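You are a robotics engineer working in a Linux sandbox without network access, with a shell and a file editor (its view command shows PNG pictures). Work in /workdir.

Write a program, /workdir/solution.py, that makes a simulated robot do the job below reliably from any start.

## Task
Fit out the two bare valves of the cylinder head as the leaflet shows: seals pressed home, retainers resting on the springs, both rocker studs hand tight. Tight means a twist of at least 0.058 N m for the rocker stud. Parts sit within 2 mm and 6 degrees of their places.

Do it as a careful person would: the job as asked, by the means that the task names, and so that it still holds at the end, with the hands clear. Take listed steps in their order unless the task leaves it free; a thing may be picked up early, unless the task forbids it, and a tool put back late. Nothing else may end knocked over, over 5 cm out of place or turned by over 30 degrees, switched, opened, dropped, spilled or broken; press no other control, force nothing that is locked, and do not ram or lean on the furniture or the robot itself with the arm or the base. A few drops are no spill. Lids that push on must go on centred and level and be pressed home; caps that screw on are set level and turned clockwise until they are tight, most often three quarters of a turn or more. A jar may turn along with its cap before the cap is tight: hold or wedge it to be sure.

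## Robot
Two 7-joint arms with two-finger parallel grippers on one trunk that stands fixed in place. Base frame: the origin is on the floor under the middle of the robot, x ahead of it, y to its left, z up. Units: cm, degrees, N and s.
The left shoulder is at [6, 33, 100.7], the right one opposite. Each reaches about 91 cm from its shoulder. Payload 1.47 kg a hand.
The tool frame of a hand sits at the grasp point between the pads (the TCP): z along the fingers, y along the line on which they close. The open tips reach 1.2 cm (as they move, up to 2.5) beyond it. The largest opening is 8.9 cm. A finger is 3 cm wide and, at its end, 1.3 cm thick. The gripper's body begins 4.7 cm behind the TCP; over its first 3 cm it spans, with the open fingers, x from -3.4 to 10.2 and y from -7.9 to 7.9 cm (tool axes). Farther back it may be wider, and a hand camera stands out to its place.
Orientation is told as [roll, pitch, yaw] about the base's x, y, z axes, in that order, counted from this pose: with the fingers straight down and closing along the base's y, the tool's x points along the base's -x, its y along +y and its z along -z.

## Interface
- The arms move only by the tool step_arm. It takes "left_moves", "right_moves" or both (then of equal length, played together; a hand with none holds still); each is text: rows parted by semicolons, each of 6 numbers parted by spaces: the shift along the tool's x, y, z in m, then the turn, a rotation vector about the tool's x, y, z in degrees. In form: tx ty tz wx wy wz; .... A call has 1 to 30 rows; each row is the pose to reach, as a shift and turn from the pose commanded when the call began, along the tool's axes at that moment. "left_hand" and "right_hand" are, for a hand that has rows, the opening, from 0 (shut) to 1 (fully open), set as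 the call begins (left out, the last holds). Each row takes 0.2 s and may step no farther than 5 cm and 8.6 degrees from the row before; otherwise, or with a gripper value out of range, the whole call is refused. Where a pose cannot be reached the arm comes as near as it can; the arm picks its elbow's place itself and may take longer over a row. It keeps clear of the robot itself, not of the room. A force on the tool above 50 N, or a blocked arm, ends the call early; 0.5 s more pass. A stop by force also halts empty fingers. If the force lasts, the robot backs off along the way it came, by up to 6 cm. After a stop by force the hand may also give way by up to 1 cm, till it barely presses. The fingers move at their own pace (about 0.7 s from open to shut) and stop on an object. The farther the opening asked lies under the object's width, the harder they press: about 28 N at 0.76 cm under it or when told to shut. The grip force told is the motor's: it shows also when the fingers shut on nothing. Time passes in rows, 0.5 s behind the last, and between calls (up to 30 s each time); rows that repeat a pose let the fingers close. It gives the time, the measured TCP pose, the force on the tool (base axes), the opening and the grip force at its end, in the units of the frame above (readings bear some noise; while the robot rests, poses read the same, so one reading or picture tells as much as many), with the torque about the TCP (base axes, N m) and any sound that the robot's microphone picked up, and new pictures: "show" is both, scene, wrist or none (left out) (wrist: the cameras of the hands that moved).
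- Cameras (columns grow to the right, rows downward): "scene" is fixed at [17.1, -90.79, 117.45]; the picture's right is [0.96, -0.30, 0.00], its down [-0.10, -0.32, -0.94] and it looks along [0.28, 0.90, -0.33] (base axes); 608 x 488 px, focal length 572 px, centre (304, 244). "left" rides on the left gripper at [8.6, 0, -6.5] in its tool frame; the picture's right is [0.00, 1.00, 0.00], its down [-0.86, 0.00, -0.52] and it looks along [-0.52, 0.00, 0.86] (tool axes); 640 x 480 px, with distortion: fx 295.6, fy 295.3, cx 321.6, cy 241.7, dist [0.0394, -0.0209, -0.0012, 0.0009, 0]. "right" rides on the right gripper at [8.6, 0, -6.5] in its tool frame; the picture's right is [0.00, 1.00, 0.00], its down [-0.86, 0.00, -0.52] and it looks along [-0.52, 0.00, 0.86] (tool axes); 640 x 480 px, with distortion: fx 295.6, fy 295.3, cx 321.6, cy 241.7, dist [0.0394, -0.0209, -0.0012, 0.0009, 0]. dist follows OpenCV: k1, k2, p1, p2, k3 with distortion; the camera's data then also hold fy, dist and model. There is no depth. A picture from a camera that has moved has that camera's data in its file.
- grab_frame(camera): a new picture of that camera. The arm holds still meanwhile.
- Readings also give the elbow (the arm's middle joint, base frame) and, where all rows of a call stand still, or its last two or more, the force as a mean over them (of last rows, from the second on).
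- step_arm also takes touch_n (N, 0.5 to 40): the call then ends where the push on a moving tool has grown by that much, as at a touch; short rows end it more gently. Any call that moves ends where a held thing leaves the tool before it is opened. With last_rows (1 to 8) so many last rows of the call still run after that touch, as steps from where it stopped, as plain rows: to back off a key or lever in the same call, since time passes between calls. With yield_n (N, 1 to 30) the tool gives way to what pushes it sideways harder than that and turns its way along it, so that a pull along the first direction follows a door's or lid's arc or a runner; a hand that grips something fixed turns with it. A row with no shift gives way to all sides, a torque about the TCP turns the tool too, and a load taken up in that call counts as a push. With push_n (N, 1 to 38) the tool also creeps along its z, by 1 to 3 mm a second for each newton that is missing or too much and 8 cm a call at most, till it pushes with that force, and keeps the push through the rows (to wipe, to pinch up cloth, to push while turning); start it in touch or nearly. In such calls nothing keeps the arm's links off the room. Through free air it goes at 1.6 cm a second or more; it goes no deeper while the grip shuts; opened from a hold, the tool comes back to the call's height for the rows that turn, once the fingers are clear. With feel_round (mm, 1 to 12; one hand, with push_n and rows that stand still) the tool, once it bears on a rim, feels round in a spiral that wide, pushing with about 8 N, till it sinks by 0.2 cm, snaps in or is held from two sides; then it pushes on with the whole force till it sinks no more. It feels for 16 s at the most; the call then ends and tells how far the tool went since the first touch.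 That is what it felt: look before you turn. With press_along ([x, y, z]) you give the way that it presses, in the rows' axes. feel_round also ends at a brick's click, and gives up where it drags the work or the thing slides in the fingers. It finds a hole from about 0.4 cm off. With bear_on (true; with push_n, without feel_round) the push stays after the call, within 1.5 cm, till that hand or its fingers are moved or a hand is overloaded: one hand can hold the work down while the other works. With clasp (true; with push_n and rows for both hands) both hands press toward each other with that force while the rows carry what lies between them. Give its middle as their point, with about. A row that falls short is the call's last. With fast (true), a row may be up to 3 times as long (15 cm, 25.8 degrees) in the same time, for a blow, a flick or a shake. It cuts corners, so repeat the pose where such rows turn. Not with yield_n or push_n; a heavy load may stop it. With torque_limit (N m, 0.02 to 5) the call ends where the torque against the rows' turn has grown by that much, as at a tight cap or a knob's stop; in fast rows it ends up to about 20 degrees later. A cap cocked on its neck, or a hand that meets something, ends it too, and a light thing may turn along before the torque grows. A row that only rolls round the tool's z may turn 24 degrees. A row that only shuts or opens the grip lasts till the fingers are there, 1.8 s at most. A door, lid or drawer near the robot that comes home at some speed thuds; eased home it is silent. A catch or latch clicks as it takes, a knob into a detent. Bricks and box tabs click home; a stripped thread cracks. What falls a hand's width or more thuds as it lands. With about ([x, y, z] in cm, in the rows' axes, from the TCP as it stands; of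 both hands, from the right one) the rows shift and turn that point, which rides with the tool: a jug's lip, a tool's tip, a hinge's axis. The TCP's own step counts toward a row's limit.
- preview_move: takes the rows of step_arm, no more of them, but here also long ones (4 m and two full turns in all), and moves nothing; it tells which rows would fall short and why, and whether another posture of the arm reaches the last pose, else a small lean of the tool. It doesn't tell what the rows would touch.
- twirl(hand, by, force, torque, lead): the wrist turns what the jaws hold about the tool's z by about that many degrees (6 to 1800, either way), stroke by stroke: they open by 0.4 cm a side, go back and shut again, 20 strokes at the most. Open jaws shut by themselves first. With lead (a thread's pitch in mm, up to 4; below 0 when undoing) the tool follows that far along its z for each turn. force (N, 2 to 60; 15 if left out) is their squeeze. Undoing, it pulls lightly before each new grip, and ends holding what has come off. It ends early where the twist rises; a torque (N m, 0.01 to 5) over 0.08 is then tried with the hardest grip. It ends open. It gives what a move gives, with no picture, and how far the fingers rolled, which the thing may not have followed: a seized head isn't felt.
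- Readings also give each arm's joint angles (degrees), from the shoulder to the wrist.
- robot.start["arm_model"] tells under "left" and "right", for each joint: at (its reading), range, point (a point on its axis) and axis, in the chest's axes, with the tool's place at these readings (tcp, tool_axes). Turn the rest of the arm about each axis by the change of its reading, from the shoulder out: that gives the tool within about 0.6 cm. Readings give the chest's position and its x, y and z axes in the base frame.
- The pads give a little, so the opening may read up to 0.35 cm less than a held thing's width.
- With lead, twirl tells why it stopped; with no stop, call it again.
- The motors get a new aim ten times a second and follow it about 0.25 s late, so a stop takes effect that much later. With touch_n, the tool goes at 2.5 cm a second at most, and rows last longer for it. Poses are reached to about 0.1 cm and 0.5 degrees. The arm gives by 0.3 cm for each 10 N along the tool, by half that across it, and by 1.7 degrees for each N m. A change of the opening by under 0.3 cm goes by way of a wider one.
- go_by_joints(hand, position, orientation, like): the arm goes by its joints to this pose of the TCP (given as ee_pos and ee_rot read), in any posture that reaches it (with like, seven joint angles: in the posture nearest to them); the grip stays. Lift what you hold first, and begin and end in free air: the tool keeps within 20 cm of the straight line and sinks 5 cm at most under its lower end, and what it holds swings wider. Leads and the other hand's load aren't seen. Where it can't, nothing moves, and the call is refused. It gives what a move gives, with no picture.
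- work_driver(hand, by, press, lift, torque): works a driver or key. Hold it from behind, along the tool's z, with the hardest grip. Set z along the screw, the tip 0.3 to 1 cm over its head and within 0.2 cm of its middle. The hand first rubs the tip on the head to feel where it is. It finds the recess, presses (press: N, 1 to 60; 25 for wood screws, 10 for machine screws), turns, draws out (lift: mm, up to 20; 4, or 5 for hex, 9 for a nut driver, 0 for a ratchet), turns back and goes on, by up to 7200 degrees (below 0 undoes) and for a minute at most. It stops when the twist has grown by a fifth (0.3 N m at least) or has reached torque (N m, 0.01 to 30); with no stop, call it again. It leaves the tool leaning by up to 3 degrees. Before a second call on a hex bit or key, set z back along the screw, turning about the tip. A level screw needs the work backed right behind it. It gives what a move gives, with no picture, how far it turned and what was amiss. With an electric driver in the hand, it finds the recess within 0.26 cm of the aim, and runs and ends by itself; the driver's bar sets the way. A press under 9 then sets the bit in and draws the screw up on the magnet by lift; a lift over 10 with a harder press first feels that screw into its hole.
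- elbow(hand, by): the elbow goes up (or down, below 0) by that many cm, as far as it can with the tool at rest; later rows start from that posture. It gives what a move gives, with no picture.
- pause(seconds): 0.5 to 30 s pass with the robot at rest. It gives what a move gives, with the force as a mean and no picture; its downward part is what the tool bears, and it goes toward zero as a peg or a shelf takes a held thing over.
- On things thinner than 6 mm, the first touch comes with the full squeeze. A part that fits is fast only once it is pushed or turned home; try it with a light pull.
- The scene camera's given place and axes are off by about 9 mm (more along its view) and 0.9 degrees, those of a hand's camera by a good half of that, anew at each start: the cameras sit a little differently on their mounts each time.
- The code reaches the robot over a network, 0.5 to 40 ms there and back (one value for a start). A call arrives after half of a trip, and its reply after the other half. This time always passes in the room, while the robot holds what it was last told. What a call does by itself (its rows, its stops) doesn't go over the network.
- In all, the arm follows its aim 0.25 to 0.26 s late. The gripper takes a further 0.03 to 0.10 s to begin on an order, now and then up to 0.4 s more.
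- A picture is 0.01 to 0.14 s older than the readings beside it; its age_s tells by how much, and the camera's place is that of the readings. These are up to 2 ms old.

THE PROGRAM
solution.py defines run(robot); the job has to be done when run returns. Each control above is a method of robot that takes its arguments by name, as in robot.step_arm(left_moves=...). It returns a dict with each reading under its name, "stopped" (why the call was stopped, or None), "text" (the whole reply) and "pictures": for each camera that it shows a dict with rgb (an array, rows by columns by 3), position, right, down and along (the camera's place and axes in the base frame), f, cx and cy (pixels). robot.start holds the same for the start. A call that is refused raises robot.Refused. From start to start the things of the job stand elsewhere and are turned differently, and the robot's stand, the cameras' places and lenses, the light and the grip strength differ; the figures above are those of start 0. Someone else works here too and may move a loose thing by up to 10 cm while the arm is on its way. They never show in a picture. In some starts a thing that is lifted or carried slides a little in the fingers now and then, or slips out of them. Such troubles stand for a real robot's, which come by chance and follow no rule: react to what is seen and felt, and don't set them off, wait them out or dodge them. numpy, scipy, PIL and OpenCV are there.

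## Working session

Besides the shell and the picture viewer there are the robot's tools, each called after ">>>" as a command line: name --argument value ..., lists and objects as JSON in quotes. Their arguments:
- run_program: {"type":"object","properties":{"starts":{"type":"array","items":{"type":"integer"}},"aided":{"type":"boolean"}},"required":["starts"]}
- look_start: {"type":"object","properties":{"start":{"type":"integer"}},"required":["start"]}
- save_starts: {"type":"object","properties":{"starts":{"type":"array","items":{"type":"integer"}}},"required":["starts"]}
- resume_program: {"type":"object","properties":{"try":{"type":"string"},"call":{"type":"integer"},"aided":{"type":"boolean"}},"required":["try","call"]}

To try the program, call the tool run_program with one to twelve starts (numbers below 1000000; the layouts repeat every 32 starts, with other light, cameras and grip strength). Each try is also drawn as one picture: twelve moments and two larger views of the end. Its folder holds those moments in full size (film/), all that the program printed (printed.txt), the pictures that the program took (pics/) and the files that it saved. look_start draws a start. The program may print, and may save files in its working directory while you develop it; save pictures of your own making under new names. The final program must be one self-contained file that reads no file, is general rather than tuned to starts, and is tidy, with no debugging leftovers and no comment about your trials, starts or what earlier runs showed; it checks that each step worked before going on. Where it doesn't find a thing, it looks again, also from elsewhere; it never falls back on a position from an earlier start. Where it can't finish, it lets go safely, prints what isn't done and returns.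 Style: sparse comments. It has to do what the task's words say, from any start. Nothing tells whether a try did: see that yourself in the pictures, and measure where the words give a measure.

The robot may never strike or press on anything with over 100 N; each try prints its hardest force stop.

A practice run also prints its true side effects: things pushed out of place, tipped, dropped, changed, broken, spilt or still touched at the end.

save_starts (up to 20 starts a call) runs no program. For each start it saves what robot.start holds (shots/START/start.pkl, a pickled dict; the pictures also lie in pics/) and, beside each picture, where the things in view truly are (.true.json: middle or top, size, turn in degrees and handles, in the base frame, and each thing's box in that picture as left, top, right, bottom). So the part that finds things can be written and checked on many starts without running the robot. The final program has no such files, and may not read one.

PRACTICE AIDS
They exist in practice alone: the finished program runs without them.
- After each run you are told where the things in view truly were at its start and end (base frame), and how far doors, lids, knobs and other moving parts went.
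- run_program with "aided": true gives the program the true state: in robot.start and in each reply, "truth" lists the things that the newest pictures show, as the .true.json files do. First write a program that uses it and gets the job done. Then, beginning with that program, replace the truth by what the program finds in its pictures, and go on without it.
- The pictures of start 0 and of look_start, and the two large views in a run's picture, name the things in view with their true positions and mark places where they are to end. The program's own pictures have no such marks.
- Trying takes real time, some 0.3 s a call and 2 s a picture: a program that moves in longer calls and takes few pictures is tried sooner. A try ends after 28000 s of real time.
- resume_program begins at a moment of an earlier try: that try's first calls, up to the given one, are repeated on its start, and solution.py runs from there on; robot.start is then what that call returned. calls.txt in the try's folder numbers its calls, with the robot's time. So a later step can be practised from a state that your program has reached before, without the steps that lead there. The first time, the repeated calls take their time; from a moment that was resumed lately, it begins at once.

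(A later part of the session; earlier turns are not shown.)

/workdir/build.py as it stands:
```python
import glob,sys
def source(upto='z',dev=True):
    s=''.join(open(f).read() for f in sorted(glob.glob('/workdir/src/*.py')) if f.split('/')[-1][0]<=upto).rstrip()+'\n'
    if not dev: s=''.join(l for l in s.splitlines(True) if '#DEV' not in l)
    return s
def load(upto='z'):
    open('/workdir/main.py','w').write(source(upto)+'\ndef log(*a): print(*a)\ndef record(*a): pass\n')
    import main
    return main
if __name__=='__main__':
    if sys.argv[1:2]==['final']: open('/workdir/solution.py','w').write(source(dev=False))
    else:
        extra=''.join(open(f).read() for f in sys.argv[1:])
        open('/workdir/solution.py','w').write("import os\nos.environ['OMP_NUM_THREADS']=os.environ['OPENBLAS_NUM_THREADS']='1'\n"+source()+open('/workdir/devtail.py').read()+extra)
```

>>> run_program --starts '[352,354,356,359,361,382]' --aided true

```text
start 352: the program ran to its end; ended at 105 s after 24 calls; force stops 0; side effects: none; picture: runs/038_start352/film.png
truly, at the start (base frame, cm): brass spring seat middle [33.5, 7.2, 76.0], turned 90.0 degrees; black valve spring middle [28.2, 10.6, 75.5], turned -177.0 degrees; silver spring retainer middle [33.5, -18.9, 75.8], turned 90.0 degrees; brass spring seat middle [33.5, 2.6, 76.0], turned 90.0 degrees; black valve spring middle [25.8, -37.6, 75.5], turned -132.0 degrees; silver spring retainer middle [33.0, -25.2, 75.4], turned 93.0 degrees; red spring shim middle [33.5, 12.0, 75.7], turned 90.0 degrees; black guide plate middle [34.3, -36.4, 76.4], turned -95.0 degrees; blue stem seal middle [37.7, 2.0, 73.7], turned -147.0 degrees; rocker stud middle [24.4, 0.4, 75.9], turned 8.0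 degrees; blue stem seal middle [29.1, -5.1, 73.7], turned 124.0 degrees; rocker stud middle [25.8, -10.2, 73.8], turned 89.0 degrees; green stem seal box middle [52.5, 37.5, 73.9], turned -95.0 degrees; white mailer right inner wall middle [37.5, 41.6, 73.1], turned to -0.0 degrees (shut 90.0, open 0.0); white mailer right wall top middle [37.5, 45.0, 73.1], turned to -0.0 degrees (shut 90.0, open 0.0)
truly, at the end (base frame, cm): brass spring seat middle [33.5, 7.2, 76.0], turned 90.0 degrees; black valve spring middle [28.2, 10.6, 75.5], turned -177.0 degrees; silver spring retainer middle [33.5, -18.9, 75.8], turned 90.0 degrees; brass spring seat middle [33.5, 2.6, 76.0], turned 90.0 degrees; black valve spring middle [25.8, -37.6, 75.5], turned -132.0 degrees; silver spring retainer middle [33.0, -25.2, 75.4], turned 93.0 degrees; red spring shim middle [33.5, 12.0, 75.7], turned 90.0 degrees; black guide plate middle [34.3, -36.4, 76.4], turned -95.0 degrees; blue stem seal middle [37.7, 2.0, 73.7], turned -147.0 degrees; rocker stud middle [24.4, 0.4, 75.9], turned 8.0 degrees; blue stem seal middle [29.1, -5.1, 73.7], turned 124.0 degrees; rocker stud middle [25.8, -10.2, 73.8], turned 89.0 degrees; black cover nut middle [47.5, -73.4, 82.7], turned -90.0 degrees; gold pump cover middle [47.5, -77.9, 81.4], turned -90.0 degrees; black cover nut middle [45.8, -82.3, 82.7], turned -90.0 degrees; yellow nut driver middle [54.5, -62.0, 80.4], turned -90.0 degrees
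truly, parts that move: white mailer right inner wall turns from 90 (shut) to 0 (open) degrees: -0 at the start, -0 to -0 on the way, -0 at the end; white mailer right wall top turns from 90 (shut) to 0 (open) degrees: -0 at the start, -0 to -0 on the way, -0 at the end; white mailer left outer wall turns from 90 (shut) to 0 (open) degrees: -0 at the start, -0 to -0 on the way, -0 at the end; white mailer left back ear turns from 90 (shut) to 0 (open) degrees: 0 at the start, 0 to 0 on the way, 0 at the end; white mailer left front ear turns from 90 (shut) to 0 (open) degrees: -0 at the start, -0 to -0 on the way, -0 at the end
Traceback (most recent call last):
  File "solution.py", line 1974, in run
    try: (DEV.get('main') or _run)(r)
         ~~~~~~~~~~~~~~~~~~~~~~~~~^^^
  File "solution.py", line 1991, in main
    log('HIDE',describe(c))
               ~~~~~~~~^^^
  File "solution.py", line 1948, in describe
    g=c.grip;tip=g.position+g.axes[:,2]*tip_reach(g.width)
      ^^^^^^
AttributeError: 'NoneType' object has no attribute 'grip'

start 354: the program ran to its end; ended at 436 s after 128 calls; force stops 0; side effects: none; picture: runs/038_start354/film.png
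truly, at the start (base frame, cm): brass spring seat middle [43.5, 17.2, 76.0], turned 90.0 degrees; black valve spring middle [49.0, -1.8, 75.5], turned 161.0 degrees; silver spring retainer middle [43.5, -8.9, 75.8], turned 90.0 degrees; brass spring seat middle [43.5, 9.4, 75.3], turned 95.0 degrees; black valve spring middle [34.1, -17.7, 75.5], turned -18.0 degrees; silver spring retainer middle [43.5, -13.5, 75.8], turned 90.0 degrees; red spring shim middle [43.5, 22.0, 75.7], turned 90.0 degrees; black guide plate middle [44.7, -25.9, 76.4], turned -87.0 degrees; blue stem seal middle [38.1, 1.8, 73.7], turned -135.0 degrees; rocker stud middle [48.0, 6.2, 75.9], turned 91.0 degrees; blue stem seal middle [50.4, 11.4, 73.7], turned -55.0 degrees; rocker stud middle [50.7, -9.9, 75.9], turned 136.0 degrees; white mailer right inner wall middle [47.5, 51.6, 73.1], turned to -0.0 degrees (shut 90.0, open 0.0); green stem seal box middle [62.5, 47.5, 73.9], turned -95.0 degrees; white mailer right wall top middle [47.5, 55.0, 73.1], turned to -0.0 degrees (shut 90.0, open 0.0); white mailer right outer wall middle [47.5, 58.5, 73.1], turned to -0.0 degrees (shut 90.0, open 0.0)
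truly, at the end (base frame, cm): brass spring seat middle [43.5, 17.2, 76.0], turned 90.0 degrees; black valve spring middle [60.5, -0.7, 86.7], turned 47.0 degrees; silver spring retainer middle [43.5, -8.9, 75.8], turned 90.0 degrees; brass spring seat middle [43.5, 9.4, 75.3], turned 95.0 degrees; black valve spring middle [60.5, 4.0, 86.7], turned 53.0 degrees; silver spring retainer middle [43.5, -13.5, 75.8], turned 90.0 degrees; black guide plate middle [44.7, -25.9, 76.4], turned -87.0 degrees; blue stem seal middle [38.1, 1.8, 73.7], turned -135.0 degrees; rocker stud middle [48.0, 6.2, 75.9], turned 91.0 degrees; rocker stud middle [50.7, -9.9, 75.9], turned 136.0 degrees; black cover nut middle [57.5, -63.4, 82.7], turned -90.0 degrees; gold pump cover middle [57.5, -68.0, 81.4], turned -90.0 degrees; blue gear housing middle [57.5, -68.0, 79.2], turned -90.0 degrees; yellow nut driver middle [64.5, -52.0, 80.4], turned -90.0 degrees; white mailer lid middle [64.0, 70.0, 73.2], turned to -0.0 degrees (shut 90.0, open 0.0); white mailer right lid wing middle [63.9, 60.5, 73.2], turned to 0.0 degrees (shut 90.0, open 0.0)
truly, parts that move: white mailer right inner wall turns from 90 (shut) to 0 (open) degrees: -0 at the start, -0 to -0 on the way, 0 at the end; white mailer right wall top turns from 90 (shut) to 0 (open) degrees: -0 at the start, -0 to 0.1 on the way, 0 at the end; white mailer right outer wall turns from 90 (shut) to 0 (open) degrees: -0 at the start, -0 to -0 on the way, -0 at the end; white mailer front wall turns from 90 (shut) to 0 (open) degrees: 0 at the start, 0 to 0 on the way, 0 at the end; white mailer right front ear turns from 90 (shut) to 0 (open) degrees: -0 at the start, -0 to -0 on the way, -0 at the end; white mailer right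 outer wall turns from 90 (shut) to 0 (open) degrees: -0 at the start, -0 to -0 on the way, -0 at the end; white mailer right front ear turns from 90 (shut) to 0 (open) degrees: 0 at the start, 0 to 0 on the way, 0 at the end; white mailer right inner wall turns from 90 (shut) to 0 (open) degrees: 0 at the start, 0 to 0 on the way, 0 at the end
the spring slipped from the fingers
done: fit the left spring
done: fit the right spring
todo 0

start 356: the program ran to its end; ended at 300 s after 101 calls; force stops 0; side effects: none; picture: runs/038_start356/film.png
truly, at the start (base frame, cm): brass spring seat middle [48.5, 17.2, 76.0], turned 90.0 degrees; black valve spring middle [39.2, 4.7, 75.5], turned 106.0 degrees; silver spring retainer middle [48.2, -6.9, 75.1], turned 86.0 degrees; brass spring seat middle [47.5, 6.2, 75.3], turned 99.0 degrees; black valve spring middle [54.1, -12.7, 75.5], turned -99.0 degrees; silver spring retainer middle [48.5, -13.5, 75.8], turned 90.0 degrees; red spring shim middle [48.5, 22.0, 75.7], turned 90.0 degrees; black guide plate middle [49.3, -28.0, 76.4], turned -87.0 degrees; blue stem seal middle [43.8, -14.8, 73.7], turned 165.0 degrees; rocker stud middle [44.0, -21.3, 75.9], turned -56.0 degrees; blue stem seal middle [42.5, 12.9, 73.7], turned -162.0 degrees; rocker stud middle [56.4, -33.1, 75.9], turned -166.0 degrees
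truly, at the end (base frame, cm): brass spring seat middle [65.4, 4.0, 84.6], turned 60.0 degrees; black valve spring middle [39.2, 4.7, 75.5], turned 106.0 degrees; silver spring retainer middle [48.2, -6.9, 75.1], turned 86.0 degrees; brass spring seat middle [65.5, -0.7, 84.6], turned -141.0 degrees; black valve spring middle [54.1, -12.7, 75.5], turned -99.0 degrees; silver spring retainer middle [48.5, -13.5, 75.8], turned 90.0 degrees; red spring shim middle [48.5, 22.0, 75.7], turned 90.0 degrees; black guide plate middle [49.3, -28.0, 76.4], turned -87.0 degrees; blue stem seal middle [43.8, -14.8, 73.7], turned 165.0 degrees; rocker stud middle [44.0, -21.3, 75.9], turned -56.0 degrees; blue stem seal middle [42.5, 12.9, 73.7], turned -162.0 degrees; rocker stud middle [56.4, -33.1, 75.9], turned -166.0 degrees; black cover nut middle [60.8, -72.3, 82.7], turned -90.0 degrees; black cover nut middle [62.5, -63.4, 82.7], turned -90.0 degrees; gold pump cover middle [62.5, -67.9, 81.4], turned -90.0 degrees; black cover nut middle [64.3, -72.3, 82.7], turned -90.0 degrees
truly, parts that move: white mailer front wall turns from 90 (shut) to 0 (open) degrees: 0 at the start, 0 to 0 on the way, 0 at the end; white mailer right front ear turns from 90 (shut) to 0 (open) degrees: -0 at the start, -0 to -0 on the way, -0 at the end; white mailer left front ear turns from 90 (shut) to 0 (open) degrees: -0 at the start, -0 to -0 on the way, -0 at the end; white mailer right back ear turns from 90 (shut) to 0 (open) degrees: 0 at the start, 0 to 0 on the way, 0 at the end; white mailer right outer wall turns from 90 (shut) to 0 (open) degrees: -0 at the start, -0 to -0 on the way, -0 at the end; white mailer right wall top turns from 90 (shut) to 0 (open) degrees: -0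 at the start, -0 to -0 on the way, -0 at the end; white mailer right inner wall turns from 90 (shut) to 0 (open) degrees: -0 at the start, -0 to -0 on the way, -0 at the end; white mailer left outer wall turns from 90 (shut) to 0 (open) degrees: -0 at the start, -0 to -0 on the way, -0 at the end
done: fit the left seat
done: fit the right seat
todo 0

start 359: the program ran to its end; ended at 567 s after 169 calls; force stops 0; side effects: none; picture: runs/038_start359/film.png
truly, at the start (base frame, cm): brass spring seat middle [38.5, 27.2, 76.0], turned 90.0 degrees; black valve spring middle [31.6, 38.0, 75.5], turned 153.0 degrees; silver spring retainer middle [38.5, 1.1, 75.8], turned 90.0 degrees; brass spring seat middle [38.5, 22.6, 76.0], turned 90.0 degrees; black valve spring middle [44.1, 10.4, 75.5], turned 72.0 degrees; silver spring retainer middle [38.5, -3.5, 75.8], turned 90.0 degrees; red spring shim middle [38.5, 32.0, 75.7], turned 90.0 degrees; black guide plate middle [39.3, -17.2, 76.4], turned -90.0 degrees; blue stem seal middle [35.8, 16.1, 75.3], turned 125.0 degrees; rocker stud middle [35.4, -25.6, 75.9], turned 90.0 degrees; blue stem seal middle [32.2, 12.2, 73.7], turned -81.0 degrees; rocker stud middle [33.4, -5.2, 75.9], turned -78.0 degrees
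truly, at the end (base frame, cm): brass spring seat middle [38.5, 27.2, 76.0], turned 90.0 degrees; black valve spring middle [31.6, 38.0, 75.5], turned 153.0 degrees; silver spring retainer middle [38.5, 1.1, 75.8], turned 90.0 degrees; brass spring seat middle [38.5, 22.6, 76.0], turned 90.0 degrees; black valve spring middle [44.1, 10.4, 75.5], turned 72.0 degrees; silver spring retainer middle [38.5, -3.5, 75.8], turned 90.0 degrees; red spring shim middle [38.5, 32.0, 75.7], turned 90.0 degrees; black guide plate middle [61.2, 11.7, 87.0], turned -90.0 degrees; blue stem seal middle [35.8, 16.1, 75.3], turned 125.0 degrees; rocker stud middle [60.1, 14.0, 89.3], turned 150.0 degrees; blue stem seal middle [32.2, 12.2, 73.7], turned -81.0 degrees; rocker stud middle [60.1, 9.2, 89.3], turned 148.0 degrees; black cover nut middle [50.8, -62.3, 82.7], turned -90.0 degrees; black cover nut middle [54.3, -62.3, 82.7], turned -90.0 degrees; gold pump cover middle [52.5, -57.9, 81.4], turned -90.0 degrees; black cover nut middle [52.5, -53.4, 82.7], turned -90.0 degrees
truly, parts that move: white mailer right front ear turns from 90 (shut) to 0 (open) degrees: -0 at the start, -0 to -0 on the way, -0 at the end; white mailer right outer wall turns from 90 (shut) to 0 (open) degrees: -0 at the start, -0 to -0 on the way, -0 at the end; white mailer right wall top turns from 90 (shut) to 0 (open) degrees: -0 at the start, -0 to 0.5 on the way, 0.5 at the end; white mailer right inner wall turns from 90 (shut) to 0 (open) degrees: -0 at the start, -0 to -0 on the way, -0 at the end; white mailer right outer wall turns from 90 (shut) to 0 (open) degrees: -0 at the start, -0 to -0 on the way, -0 at the end; white mailer right front ear turns from 90 (shut) to 0 (open) degrees: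 0 at the start, 0 to 0 on the way, 0 at the end; white mailer right inner wall turns from 90 (shut) to 0 (open) degrees: -0 at the start, -0 to -0 on the way, -0 at the end; white mailer right wall top turns from 90 (shut) to 0 (open) degrees: 0.1 at the start, 0.1 to 0.1 on the way, 0.1 at the end
done: fit the guide plate
done: fit the left stud
no stud is in sight
there is no way to take the stud
done: fit the right stud
todo 0

start 361: the program ran to its end; ended at 532 s after 156 calls; force stops 0; side effects: none; picture: runs/038_start361/film.png
truly, at the start (base frame, cm): brass spring seat middle [38.5, 12.2, 76.0], turned 90.0 degrees; black valve spring middle [47.6, 20.6, 75.5], turned -80.0 degrees; silver spring retainer middle [38.6, -12.2, 75.4], turned 96.0 degrees; brass spring seat middle [38.5, 7.6, 76.0], turned 90.0 degrees; black valve spring middle [44.3, -0.4, 74.6], turned -93.0 degrees; silver spring retainer middle [38.5, -18.5, 75.8], turned 90.0 degrees; red spring shim middle [38.5, 17.0, 75.7], turned 90.0 degrees; black guide plate middle [39.3, -32.2, 76.4], turned -90.0 degrees; blue stem seal middle [34.0, 6.1, 73.7], turned 80.0 degrees; rocker stud middle [33.8, -19.1, 75.9], turned -34.0 degrees; blue stem seal middle [34.3, -0.1, 73.7], turned -162.0 degrees; rocker stud middle [33.8, -12.9, 75.9], turned 159.0 degrees
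truly, at the end (base frame, cm): brass spring seat middle [38.5, 12.2, 76.0], turned 90.0 degrees; black valve spring middle [55.5, -5.8, 86.7], turned 17.0 degrees; silver spring retainer middle [38.6, -12.2, 75.4], turned 96.0 degrees; brass spring seat middle [38.5, 7.6, 76.0], turned 90.0 degrees; black valve spring middle [55.3, -1.0, 86.7], turned 97.0 degrees; silver spring retainer middle [38.5, -18.5, 75.8], turned 90.0 degrees; red spring shim middle [38.5, 17.0, 75.7], turned 90.0 degrees; black guide plate middle [39.3, -32.2, 76.4], turned -90.0 degrees; blue stem seal middle [34.0, 6.1, 73.7], turned 80.0 degrees; rocker stud middle [33.8, -19.1, 75.9], turned -34.0 degrees; blue stem seal middle [34.3, -0.1, 73.7], turned -162.0 degrees; rocker stud middle [33.8, -12.9, 75.9], turned 159.0 degrees; black cover nut middle [50.7, -77.3, 82.7], turned -90.0 degrees; gold pump cover middle [52.5, -73.0, 81.4], turned -90.0 degrees; blue gear housing middle [52.5, -73.0, 79.2], turned -90.0 degrees; white mailer front wall middle [34.2, 65.0, 73.1], turned to 0.0 degrees (shut 90.0, open 0.0)
truly, parts that move: white mailer front wall turns from 90 (shut) to 0 (open) degrees: 0 at the start, 0 to 0 on the way, 0 at the end; white mailer left front ear turns from 90 (shut) to 0 (open) degrees: -0 at the start, -0 to -0 on the way, -0 at the end; white mailer left outer wall turns from 90 (shut) to 0 (open) degrees: -0 at the start, -0 to -0 on the way, -0 at the end; white mailer right inner wall turns from 90 (shut) to 0 (open) degrees: -0 at the start, -0 to -0 on the way, -0 at the end; white mailer right wall top turns from 90 (shut) to 0 (open) degrees: -0 at the start, -0 to -0 on the way, -0 at the end; white mailer right outer wall turns from 90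 (shut) to 0 (open) degrees: -0 at the start, -0 to -0 on the way, -0 at the end; white mailer right front ear turns from 90 (shut) to 0 (open) degrees: -0 at the start, -0 to -0 on the way, -0 at the end; white mailer right lid wing turns from 90 (shut) to 0 (open) degrees: 0 at the start, 0 to 0 on the way, 0 at the end
done: fit the left spring
the right spring is not in its place
done: fit the right spring
todo 0

start 382: the program ran to its end; ended at 306 s after 99 calls; force stops 0; side effects: none; picture: runs/038_start382/film.png
truly, at the start (base frame, cm): brass spring seat middle [53.5, 17.2, 76.0], turned 90.0 degrees; black valve spring middle [45.2, 1.7, 75.5], turned -111.0 degrees; silver spring retainer middle [53.5, -8.9, 75.8], turned 90.0 degrees; brass spring seat middle [53.6, 6.3, 75.3], turned 102.0 degrees; black valve spring middle [45.7, 11.5, 75.5], turned 49.0 degrees; silver spring retainer middle [53.5, -13.5, 75.8], turned 90.0 degrees; red spring shim middle [53.5, 22.0, 75.7], turned 90.0 degrees; black guide plate middle [54.3, -27.2, 76.4], turned -90.0 degrees; blue stem seal middle [53.6, -18.2, 75.3], turned -47.0 degrees; rocker stud middle [47.7, -4.9, 75.9], turned -133.0 degrees; blue stem seal middle [61.4, 3.6, 73.7], turned -140.0 degrees; rocker stud middle [58.3, -12.5, 75.9], turned -9.0 degrees
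truly, at the end (base frame, cm): brass spring seat middle [53.5, 17.2, 76.0], turned 90.0 degrees; black valve spring middle [45.2, 1.7, 75.5], turned -111.0 degrees; silver spring retainer middle [53.5, -8.9, 75.8], turned 90.0 degrees; brass spring seat middle [53.6, 6.3, 75.3], turned 102.0 degrees; black valve spring middle [45.7, 11.5, 75.5], turned 49.0 degrees; silver spring retainer middle [53.5, -13.5, 75.8], turned 90.0 degrees; red spring shim middle [53.5, 22.0, 75.7], turned 90.0 degrees; black guide plate middle [54.3, -27.2, 76.4], turned -90.0 degrees; blue stem seal middle [70.5, 4.0, 86.0], turned -7.0 degrees; rocker stud middle [47.7, -4.9, 75.9], turned -133.0 degrees; blue stem seal middle [70.5, -0.8, 86.0], turned -151.0 degrees; rocker stud middle [58.3, -12.5, 75.9], turned -9.0 degrees; white mailer front wall middle [49.4, 70.3, 73.2], turned to 0.1 degrees (shut 90.0, open 0.0); white mailer right front ear middle [49.4, 60.0, 73.2], turned to 0.0 degrees (shut 90.0, open 0.0); white mailer left front ear middle [49.6, 80.5, 73.2], turned to 0.0 degrees (shut 90.0, open 0.0); white mailer middle [57.7, 70.2, 73.1], turned -90.0 degrees
truly, parts that move: white mailer front wall turns from 90 (shut) to 0 (open) degrees: 0 at the start, 0 to 0 on the way, 0 at the end; white mailer right front ear turns from 90 (shut) to 0 (open) degrees: -0 at the start, -0 to -0 on the way, -0 at the end; white mailer left front ear turns from 90 (shut) to 0 (open) degrees: -0 at the start, -0 to -0 on the way, -0 at the end; white mailer right inner wall turns from 90 (shut) to 0 (open) degrees: -0 at the start, -0 to -0 on the way, -0 at the end; white mailer right outer wall turns from 90 (shut) to 0 (open) degrees: -0 at the start, -0 to -0 on the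 way, -0 at the end; white mailer back wall turns from 90 (shut) to 0 (open) degrees: -0 at the start, -0 to -0 on the way, -0 at the end; white mailer left outer wall turns from 90 (shut) to 0 (open) degrees: -0 at the start, -0 to -0 on the way, 0 at the end; white mailer left back ear turns from 90 (shut) to 0 (open) degrees: 0 at the start, 0 to 0 on the way, 0 at the end
done: fit the left seal
done: fit the right seal
todo 0
```

```bash
cd /workdir; for s in 354 356 359 361 382; do echo == $s; grep -v "placed\|  low\|release\|held" runs/038_start$s/dev.txt | sed -n '3,$p' | cut -c1-170 | head -40; done
```

```text
== 354
 23   85 HIDE == spring [-11.5   2.2  -8.7] left b38 e3.0/-0.2 c4.8(1.0,1.7,2.1) t38 gap1.3 way5 REST [-12.  60.  -9.]
 25  121 pick spring h4 s0.61 d [-0.03 -0.   -0.01] at [-11.48   2.18 -11.21] l0.8 ERR [-0.01 -0.01  0.03] l0
 27  125 pick off [-0.11  0.06 -0.08] False
 28  127 grip 3.15/3.10 27.5 [0.0, 1.2, -1.0]
 33  137 put down [ 0.03  0.06 -0.07] T [0.01 0.11 0.06] l90
 38  147 SHORT [ 1.09 -1.18 -2.  ] 2.9835 [-0.3, 0.3, -0.1] t: 147.3
left_ee_pos: [39.04, 65.83, 102.67]
left_ee_rot: [0.2, 7.3, 133.7]
left_force: [-0.3, 0.3, -0.1]
left_torque: [0.0, -0.01, -0.05]
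left_finger_gap: 4.95
left_finger_force: 0.1
left_joint angles: [127.4, -30.9, -172.9, 65.5, -176.5, -84.2, 86.9]
left_elbow: [18.4, 48.14, 123.23]
left hand out
 39  148 unwind left [127.5, -31.0, -172.8, 65.2, -176.5, -84.5, 86.9]
 40  153    -> [-35.7, -2.7, -10.7, 106.6, -0.5, 75.9, 0.5] 
 62  244 far [([6.0, -41.0, 17.0], 1), ([13.0, -35.0, 17.0], 0), ([6.0, 41.0, 17.0], 1), ([13.0, 35.0, 17.0], 0), ([-2.0, 64.0, 17.0], 0), ([-14.0, 66.0, 17.0], 0), ([-14
 62  244 survey [2, 2, 12, 12, 3, 1, 3, 2, 13, 15, 4, 3] [60.5  -4.05 84.26] shim1.41 seal1.05 seal1.03 seat1.23 seat1.21 late0.99 ring0.92 stud0.85 stud0.74 iner0.55 ine
 62  244 plan == spring [-26.4 -13.7  -8.7] left b0 e3.4/0.0 c0.3(0.0,0.3,0.1) t0 gap1.3 way2 
 65  259 pick spring h2 s1.07 d [-0.04  0.02 -0.  ] at [-26.41 -13.74 -11.21] l0.6 ERR [-0.02 -0.01  0.03] l0
 68  264 pick off [-0.03  0.03  0.05] False
 69  265 grip 3.15/3.10 27.6 [-0.2, -0.1, 0.4]
 72  268 !! the spring slipped from the fingers
 96  359 far [([6.0, -41.0, 17.0], 1), ([13.0, -35.0, 17.0], 0), ([6.0, 41.0, 17.0], 1), ([13.0, 35.0, 17.0], 0), ([-2.0, 64.0, 17.0], 0), ([-14.0, 66.0, 17.0], 0), ([-14
 96  359 survey [7, 5, 17, 17, 4, 4, 7, 5, 14, 15, 6, 2] [60.49 -4.05 84.26] shim1.45 seal1.05 seal1.02 seat1.18 seat1.16 late1.03 ring0.92 stud0.86 stud0.84 iner0.58 ine
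 96  359 plan == spring [-25.8 -13.7  -8.7] left b0 e3.4/0.0 c0.3(0.0,0.2,0.1) t0 gap1.3 way2 
 99  368 pick spring h3 s1.09 d [-0.02 -0.02 -0.  ] at [-25.8  -13.77 -11.21] l0.1 ERR [ 0.01 -0.07  0.03] l0
101  372 pick off [-0.07 -0.02 -0.01] False
102  373 grip 3.14/3.10 28.0 [-0.2, -0.2, -0.4]
110  386 !! done: fit the left spring
110  386 plan == spring [-12.1  59.9  -9.4] left b52 e4.0/-0.4 c3.7(0.8,1.2,1.8) t37 gap1.3 way2 
113  406 pick spring h0 s0.98 d [0.02 0.01 0.03] at [-10.25  58.08  -9.4 ] l88.6 ERR [ 0.06 -0.02 -0.04] l90
115  411 pick off [ 0.    0.06 -0.06] False
116  412 grip 3.14/3.10 28.2 [0.2, 0.1, 1.7]
125  429 !! done: fit the right spring
128  436 !! todo 0
128  436 end real 678 cpu 219
== 356
 25   86 HIDE == seat [-18.   10.2  -8.9] left b0 e0.3/0.0 c2.1(1.1,0.6,0.4) t11 gap1.3 way2 REST [  6.  34. -11.]
 26   94 pick seat h2 s1.19 d [-0.   -0.    0.01] at [-17.96  10.16  -9.28] l9.2 ERR [-0.01 -0.    0.01] l10
 29   98 pick off [ 0.07  0.04 -0.01] False
 30   99 grip 2.11/2.02 22.9 [-0.5, -0.2, -0.9]
 35  110 put down [ 0.09 -0.04 -0.  ] T [ 0.   -0.1   0.01] l0
 63  214 far [([6.0, -41.0, 17.0], 2), ([13.0, -35.0, 17.0], 0), ([6.0, 41.0, 17.0], 1), ([13.0, 35.0, 17.0], 0), ([-2.0, 64.0, 17.0], 0), ([-14.0, 66.0, 17.0], 0), ([-14
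 63  214 survey [1, 3, 11, 12, 2, 2, 4, 2, 13, 16, 4, 3] [65.47 -3.98 84.22] shim1.42 seal1.03 seal1.01 seat1.21 late0.97 ring0.95 ring0.87 stud0.95 stud0.74 iner0.51 sea
 63  214 plan == seat [-17.   21.2  -8.3] left b0 e0.3/0.0 c2.0(1.1,0.2,0.7) t0 gap1.3 way2 
 65  237 pick seat h2 s1.18 d [0.03 0.03 0.01] at [-16.98  21.26  -8.64] l2.2 ERR [ 0.03  0.05 -0.05] l0
 68  242 pick off [ 0.06 -0.05  0.02] False
 69  243 grip 2.12/2.02 22.7 [0.3, -0.1, -0.3]
 81  262 !! done: fit the left seat
 81  262 plan == seat [  6.   33.9 -10.8] left b0 e0.3/0.5 c2.9(1.3,0.5,1.1) t0 gap1.3 way2 
 83  270 pick seat h0 s1.03 d [0.03 0.03 0.  ] at [  5.99  33.88 -11.19] l4.0 ERR [-0.01  0.01 -0.01] l0
 87  278 pick off [-0.04  0.05 -0.09] False
 88  279 grip 2.11/2.02 22.8 [0.6, -0.1, -0.6]
 98  293 !! done: fit the right seat
101  300 !! todo 0
101  300 end real 474 cpu 136
== 359
 23   81 HIDE == stud [-22.1 -11.2  -8.3] left b38 e3.7/-0.4 c5.1(1.1,0.9,3.0) t38 gap1.3 way2 REST [-15.  58. -10.]
 24  113 pick stud h2 s0.76 d [ 0.04 -0.04  0.01] at [-22.12 -11.28 -11.18] l0.4 ERR [-0.01 -0.06  0.04] l0
 26  118 pick off [0.04 0.04 0.01] False
 27  118 grip 0.91/0.86 27.6 [0.4, 0.2, -0.2]
 33  129 put down [-0.17  0.15  0.31] T [-0.21  0.2   0.27] l97
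 53  176 survey [2, 2, 12, 11, 1, 1, 4, 2, 14, 15, 4, 3] [55.47  6.01 84.17] shim1.41 seal1.04 seal1.00 seat1.22 seat1.18 late0.93 ring0.90 ring0.87 stud0.83 iner0.50 ine
 53  176 plan == guide plate [-16.9 -23.2  -8.2] left b6 e0.6/1.6 c1.1(0.1,0.4,0.3) t6 gap1.3 way2 
 56  215 pick guide plate h4 s0.79 d [-0.02  0.01  0.  ] at [-17.3  -23.18  -8.49] l0.7 ERR [-0.01  0.02 -0.07] l0
 59  220 pick off [ 0.05  0.02 -0.11] False
 60  221 grip 6.61/6.52 27.8 [0.3, 0.8, -0.1]
 69  234 !! done: fit the guide plate
 69  234 plan == stud [-20.1 -31.6  -8.3] left b0 e4.5/0.0 c0.5(0.0,0.5,0.0) t0 gap1.3 way2 
 71  238 pick stud h0 s0.75 d [ 0.02  0.06 -0.  ] at [-20.1  -31.53 -11.19] l0.5 ERR [0.01 0.09 0.03] l0
 75  244 pick off [-0.04 -0.11 -0.  ] False
 76  245 grip 0.95/0.86 27.5 [0.5, 0.7, 0.1]
 86  263 !! done: fit the left stud
 86  263 !! no stud is in sight
110  354 far [([6.0, -41.0, 17.0], 1), ([13.0, -35.0, 17.0], 0), ([6.0, 41.0, 17.0], 1), ([13.0, 35.0, 17.0], 0), ([-2.0, 64.0, 17.0], 0), ([-14.0, 66.0, 17.0], 0), ([-14
110  354 survey [7, 5, 15, 11, 5, 3, 7, 5, 14, 11, 6, 3] [55.48  6.01 84.17] shim1.43 seal1.06 seal1.04 seat1.15 seat1.10 ring0.89 ring0.82 iner0.54 iner0.47 stud0.60
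110  354 !! there is no way to take the stud
139  484 far [([6.0, -41.0, 17.0], 1), ([13.0, -35.0, 17.0], 0), ([6.0, 41.0, 17.0], 0), ([13.0, 35.0, 17.0], 0), ([-2.0, 64.0, 17.0], 0), ([-14.0, 66.0, 17.0], 0), ([-14
139  484 survey [2, 4, 10, 15, 3, 5, 5, 6, 14, 15, 6, 7] [55.48  6.01 84.17] shim1.42 seal1.03 seal1.01 seat1.22 seat1.18 ring0.83 ring0.83 iner0.48 iner0.44 stud0.53
139  484 plan == stud [-15.3  58.  -10. ] left b32 e3.2/-0.7 c6.5(1.9,4.1,0.5) t63 gap1.3 way2 REST [-16.  38.  -8.]
141  518 pick stud h1 s0.56 d [-0.11 -0.06  0.01] at [-13.47  55.79  -9.73] l96.2 ERR [-0.02 -0.06  0.06] l96
143  522 pick off [ 0.02  0.08 -0.09] False
144  523 grip 0.99/0.86 27.8 [0.4, 0.1, -0.1]
149  532 put down [-0.15  0.11  0.11] T [-0.31  0.1   0.08] l2
151  536 plan == stud [-16.1  38.1  -8.3] left b0 e4.5/0.0 c0.1(0.0,0.0,0.0) t0 gap1.3 way2 
153  538 pick stud h0 s0.92 d [-0.23 -0.04  0.  ] at [-16.38  38.07 -11.2 ] l0.0 ERR [ 0.02 -0.03  0.03] l0
156  543 pick off [-0.07 -0.07 -0.  ] False
157  544 grip 0.96/0.86 27.6 [1.0, -0.2, -0.3]
166  562 !! done: fit the right stud
169  567 !! todo 0
169  567 end real 984 cpu 452
== 361
 26  121 HIDE == spring [-7.9 29.6 -8.6] right b58 e5.0/0.8 c8.4(1.5,3.6,3.0) t58 gap1.3 way2 REST [  8. -33. -10.]
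 28  131 pick spring h1 s0.92 d [ 0.15 -0.01 -0.03] at [ -7.7   29.57 -11.22] l0.7 ERR [ 0.18 -0.03  0.02] l0
 30  135 pick off [ 0.04 -0.09 -0.01] False
 31  136 grip 3.18/3.10 27.8 [-0.7, -0.3, -0.2]
 37  148 put down [-0.11  0.17  0.36] T [-0.1   0.11  0.57] l91
 66  252 far [([6.0, 41.0, 17.0], 1), ([13.0, 35.0, 17.0], 0), ([-2.0, 64.0, 17.0], 0), ([-14.0, 66.0, 17.0], 0), ([-14.0, 86.0, 17.0], 0), ([6.0, -41.0, 17.0], 1), ([13.
 66  252 survey [3, 3, 15, 13, 2, 4, 1, 2, 11, 12, 2, 2] [55.56 -9.06 84.1 ] shim1.43 seal1.04 seal1.02 seat1.20 seat1.17 late0.97 ring0.75 stud0.88 stud0.88 iner0.50 ine
 66  252 plan == spring [-11.    8.5  -9.7] right b58 e3.2/-0.1 c5.4(1.2,1.4,2.8) t33 gap1.3 way2 
 68  276 pick spring h4 s0.69 d [ 0.01  0.04 -0.01] at [-13.56   8.76  -9.7 ] l89.6 ERR [ 0.17 -0.04 -0.08] l90
 70  280 pick off [ 0.02 -0.07 -0.03] False
 71  282 grip 3.21/3.10 27.0 [0.4, -0.7, 0.9]
 76  291 SLID 0.87 [ 0.18 -0.05  0.09] 3
 81  299 !! done: fit the left spring
 81  299 plan == spring [  7.9 -32.7  -9.6] right b105 e4.4/-0.3 c6.5(0.8,0.3,0.2) t15 gap1.3 way2 REST [-16.  38. -10.]
 84  335 pick spring h0 s0.72 d [ 0.04 -0.03 -0.01] at [ 10.46 -32.7   -9.49] l93.8 ERR [ 0.03 -0.01 -0.06] l90
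 86  339 pick off [-0.02  0.09 -0.05] False
 87  341 grip 3.11/3.10 27.9 [0.6, -1.3, 0.8]
 91  350 SLID 0.90 [-0.02 -0.18 -0.2 ] 93
 93  353 put down [0.01 0.01 0.07] T [-0.1   0.    0.06] l89
115  399 survey [8, 5, 14, 14, 6, 3, 4, 6, 17, 17, 5, 7] [55.57 -9.07 84.08] shim1.45 seal1.04 seal1.00 seat1.08 seat1.03 late1.01 ring0.86 stud0.86 stud0.84 iner0.53 ine
115  399 plan == spring [-15.2  38.1  -9.7] left b52 e4.0/-0.4 c4.0(0.8,1.3,1.9) t38 gap1.3 way2 
120  436 pick spring h0 s0.85 d [ 0.04 -0.27  0.01] at [-15.19  35.29  -9.76] l87.8 ERR [-0.   -0.07 -0.06] l90
122  440 pick off [ 0.08 -0.03  0.06] False
123  442 grip 3.17/3.10 27.8 [0.6, 0.4, -0.2]
133  458 !! the right spring is not in its place
152  496 survey [6, 3, 17, 11, 4, 2, 6, 7, 18, 18, 6, 7] [55.56 -9.07 84.11] shim1.43 seal1.05 seal1.03 seat1.18 seat1.13 late0.93 stud0.88 stud0.88 iner0.49 iner0.41
152  496 !! done: fit the right spring
156  532 !! todo 0
156  532 end real 842 cpu 323
== 382
 25   88 HIDE == seal [ -9.    7.6 -10.4] left b38 e1.1/-0.3 c11.8(5.4,5.1,1.3) t38 gap1.3 way5 REST [-10.  78. -10.]
 26   98 pick seal h3 s0.98 d [-0.08  0.01 -0.  ] at [ -9.12   7.58 -11.17] l0.6 ERR [-0.02 -0.02  0.07] l0
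 29  103 pick off [0.06 0.08 0.02] False
 30  104 grip 1.78/1.74 27.6 [0.2, 0.0, 0.0]
 36  116 put down [ 0.06 -0.02  0.06] T [-0.    0.1   0.06] l5
 63  217 far [([3.0, -41.0, 17.0], 1), ([13.0, -35.0, 17.0], 0), ([3.0, 41.0, 17.0], 1), ([13.0, 35.0, 17.0], 0), ([-2.0, 64.0, 17.0], 0), ([-14.0, 66.0, 17.0], 0), ([-14
 63  217 survey [1, 1, 11, 11, 2, 2, 3, 1, 12, 15, 3, 2] [70.56 -3.96 84.21] shim1.44 seal0.94 seat1.20 seat1.14 late1.00 ring0.96 ring0.93 stud0.83 stud0.74 iner0.50 ine
 63  217 plan == seal [-16.9 -14.2  -8.8] left b11 e0.4/-1.1 c2.8(1.1,0.9,0.8) t12 gap1.3 way2 
 65  235 pick seal h3 s1.06 d [-0.07  0.04 -0.  ] at [-16.95 -14.17  -9.58] l0.4 ERR [-0.05  0.03  0.06] l0
 69  241 pick off [-0.28 -0.07 -0.05] False
 70  242 grip 1.74/1.74 27.7 [0.2, -0.8, 0.1]
 81  258 SHORT [-0.02 -0.07 -1.58] 2.9999 [0.8, -0.4, -0.5] t: 257.9
left_ee_pos: [70.98, 3.81, 93.64]
left_ee_rot: [0.1, 12.5, 160.2]
left_force: [0.8, -0.4, -0.5]
left_torque: [0.03, 0.0, -0.01]
left_finger_gap: 3.07
left_finger_force: 0.0
left_joint angles: [23.4, 42.0, 1.8, 65.4, -2.4, 60.2, 5.9]
left_elbow: [27.48, 23.53, 118.7]
right_ee_pos: [38.23, -6
 82  259 !! done: fit the left seal
 82  259 plan == seal [ -9.9  78.1 -10.1] left b18 e0.5/-1.1 c3.3(1.2,1.0,1.1) t17 gap1.3 way2 
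 84  278 pick seal h0 s1.06 d [-0.16 -0.14 -0.  ] at [-10.03  77.94 -10.88] l0.3 ERR [-0.03 -0.16  0.06] l0
 86  282 pick off [ 0.08  0.08 -0.01] False
 87  284 grip 1.75/1.74 27.9 [0.5, -0.4, -0.1]
 95  298 !! done: fit the right seal
 99  306 !! todo 0
 99  306 end real 455 cpu 122
```

```bash
cd /workdir && cp -r src bak/src_c14a && python3 build.py final && wc -l solution.py && grep -n -i -E "truth|#DEV|imwrite|open\(|pickle|start [0-9]|trial" solution.py | head -20; python3 -m pyflakes solution.py 2>&1 | head; diff bak/solution_036.py solution.py
```

```text
1873 solution.py
python3.13: No module named pyflakes
21c21
< TABLE, RACK_TOP, RACK_X = -11.2, -9.6, -17.0
---
> TABLE, MAILER_TOP, RACK_TOP, RACK_X = -11.2, -10.9, -9.6, -17.0
295c295,296
<         z - TABLE, 0.9 * (19.5 + 0.4 * np.maximum(z, 0) - x), outside(y + 44, z - 6), outside(47 - y, z + 8),
---
>         z - TABLE, 0.9 * (19.5 + 0.4 * np.maximum(z, 0) - x), outside(y + 44, z - 6),
>         outside(47 - y, z - MAILER_TOP), outside(47 - y, -3 - x, z + 8),
627,629c628,630
<     """The height of the table, the rack or the deck."""
<     return np.select([(np.abs(x - RACK_X) < 2.8) & (beyond(y, -27.6, 29) < 0), (x > -4.6) & (np.abs(y) < 24)],
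<                      [RACK_TOP, 0], TABLE)
---
>     """The height of the table, the rack, the deck or the flat mailer at the left."""
>     return np.select([(np.abs(x - RACK_X) < 2.8) & (beyond(y, -27.6, 29) < 0), (x > -4.6) & (np.abs(y) < 24), y > 47],
>                      [RACK_TOP, 0, MAILER_TOP], TABLE)
688a690,691
>         # The head's feet have the seals' colour.
>         part.score -= 0.2 * (shape is SEAL and part.middle[0] > -10.6 and abs(abs(part.middle[1]) - 18) < 2)
710c713
<     """Looks for parts in several sights at once, either on the table and the rack or on the head's deck."""
---
>     """Looks for parts in several sights at once: round the rack, on the head's deck, or farther out on the bench."""
712,715c715,719
<     def __init__(self, sights, deck=False):
<         self.sights, self.deck = sights, deck
<         spans = ((-5, 9), (-4, 15)) if deck else ((-27, 3), (-44, 47))
<         self.x, self.y = np.meshgrid(*[np.arange(*span, 0.25) for span in spans], indexing="ij")
---
>     SPANS = {"rack": ((-27, 3), (-44, 47)), "deck": ((-5, 9), (-4, 15)), "far": ((-27, 17), (-44, 85))}
> 
>     def __init__(self, sights, area):
>         self.sights, self.deck = sights, area == "deck"
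>         self.x, self.y = np.meshgrid(*[np.arange(*span, 0.25) for span in self.SPANS[area]], indexing="ij")
718c722
<         self.zone = roomy & ((floor == 0) == deck)
---
>         self.zone = roomy & ((floor == 0) == self.deck) & ((area != "far") | (self.x > 2) | (self.y > 46))
1379a1384,1402
>     def look_from(self, arm, poses):
>         """The views from those of the poses that the arm gets to."""
>         views = []
>         for pose in poses:
>             try:
>                 views.append(self.travel(arm, pose, gap=8.9, look=True))
>             except Trouble as trouble:
>                 print(trouble)
>         return views
> 
>     def look_farther(self):
>         """Sights of the bench beyond the ends of the head and the rack, where a fallen part may have rolled."""
>         views = []
>         for arm in sorted(self.arms, key=lambda arm: arm is not self.active):
>             s, eyes = arm.sign, [(6, 41, -90), (13, 35, 180)]
>             eyes += [(-2, 64, 180), (-14, 66, -90), (-14, 86, -90)] if arm.side == "left" else []
>             views += self.look_from(arm, [arm.eye_at(np.array([x, y * s, 17]), yaw * s, 12) for x, y, yaw in eyes])
>         return [Sight(view) for view in views]
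> 
1389,1393c1412
<             for pose in poses[::-1] if arm.twist(*arm.pose) * s > 0 else poses:
<                 try:
<                     views.append(self.travel(arm, pose, gap=8.9, look=True))
<                 except Trouble as trouble:
<                     print(trouble)
---
>             views += self.look_from(arm, poses[::-1] if arm.twist(*arm.pose) * s > 0 else poses)
1403c1422
<         table, doubtful = Search(sights), {}
---
>         table, doubtful = Search(sights, "rack"), {}
1415c1434
<                 found += [part for part in Search(sights, deck=True).find(shape, self.missing(shape), self.others())
---
>                 found += [part for part in Search(sights, "deck").find(shape, self.missing(shape), self.others())
1416a1436,1437
>                 if shape is self.todo[0][1].shape and all(self.trust(part) < 1.3 * shape.sure for part in found):
>                     found += Search(self.look_farther(), "far").find(shape, self.missing(shape), self.others())
1448c1469,1473
<         if seen.score < 0.6 * shape.sure and seen.edge_score < 0.3 or norm(seen.middle - part.middle) > 0.6 + self.fresh:
---
>         faint = seen.score < 0.6 * shape.sure and seen.edge_score < 0.3
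>         if faint and self.fresh and part.score > max(1.3 * shape.sure, self.trust(part)):
>             # It was missed here before, yet the survey has shown it clearly again.
>             return part
>         if faint or norm(seen.middle - part.middle) > 0.6 + self.fresh:
1696c1721,1726
<         view = arm.go((np.r_[arm.position[:2], max(arm.position[2] + 5, 11)], arm.axes), look=True)
---
>         above = np.r_[arm.position[:2], max(arm.position[2] + 5, 11)], arm.axes
>         try:
>             view = arm.go(above, look=True)
>         except Short:
>             # After a push the robot counts its rows from a pose below the one that it reads.
>             view = arm.go(above, look=True)
```

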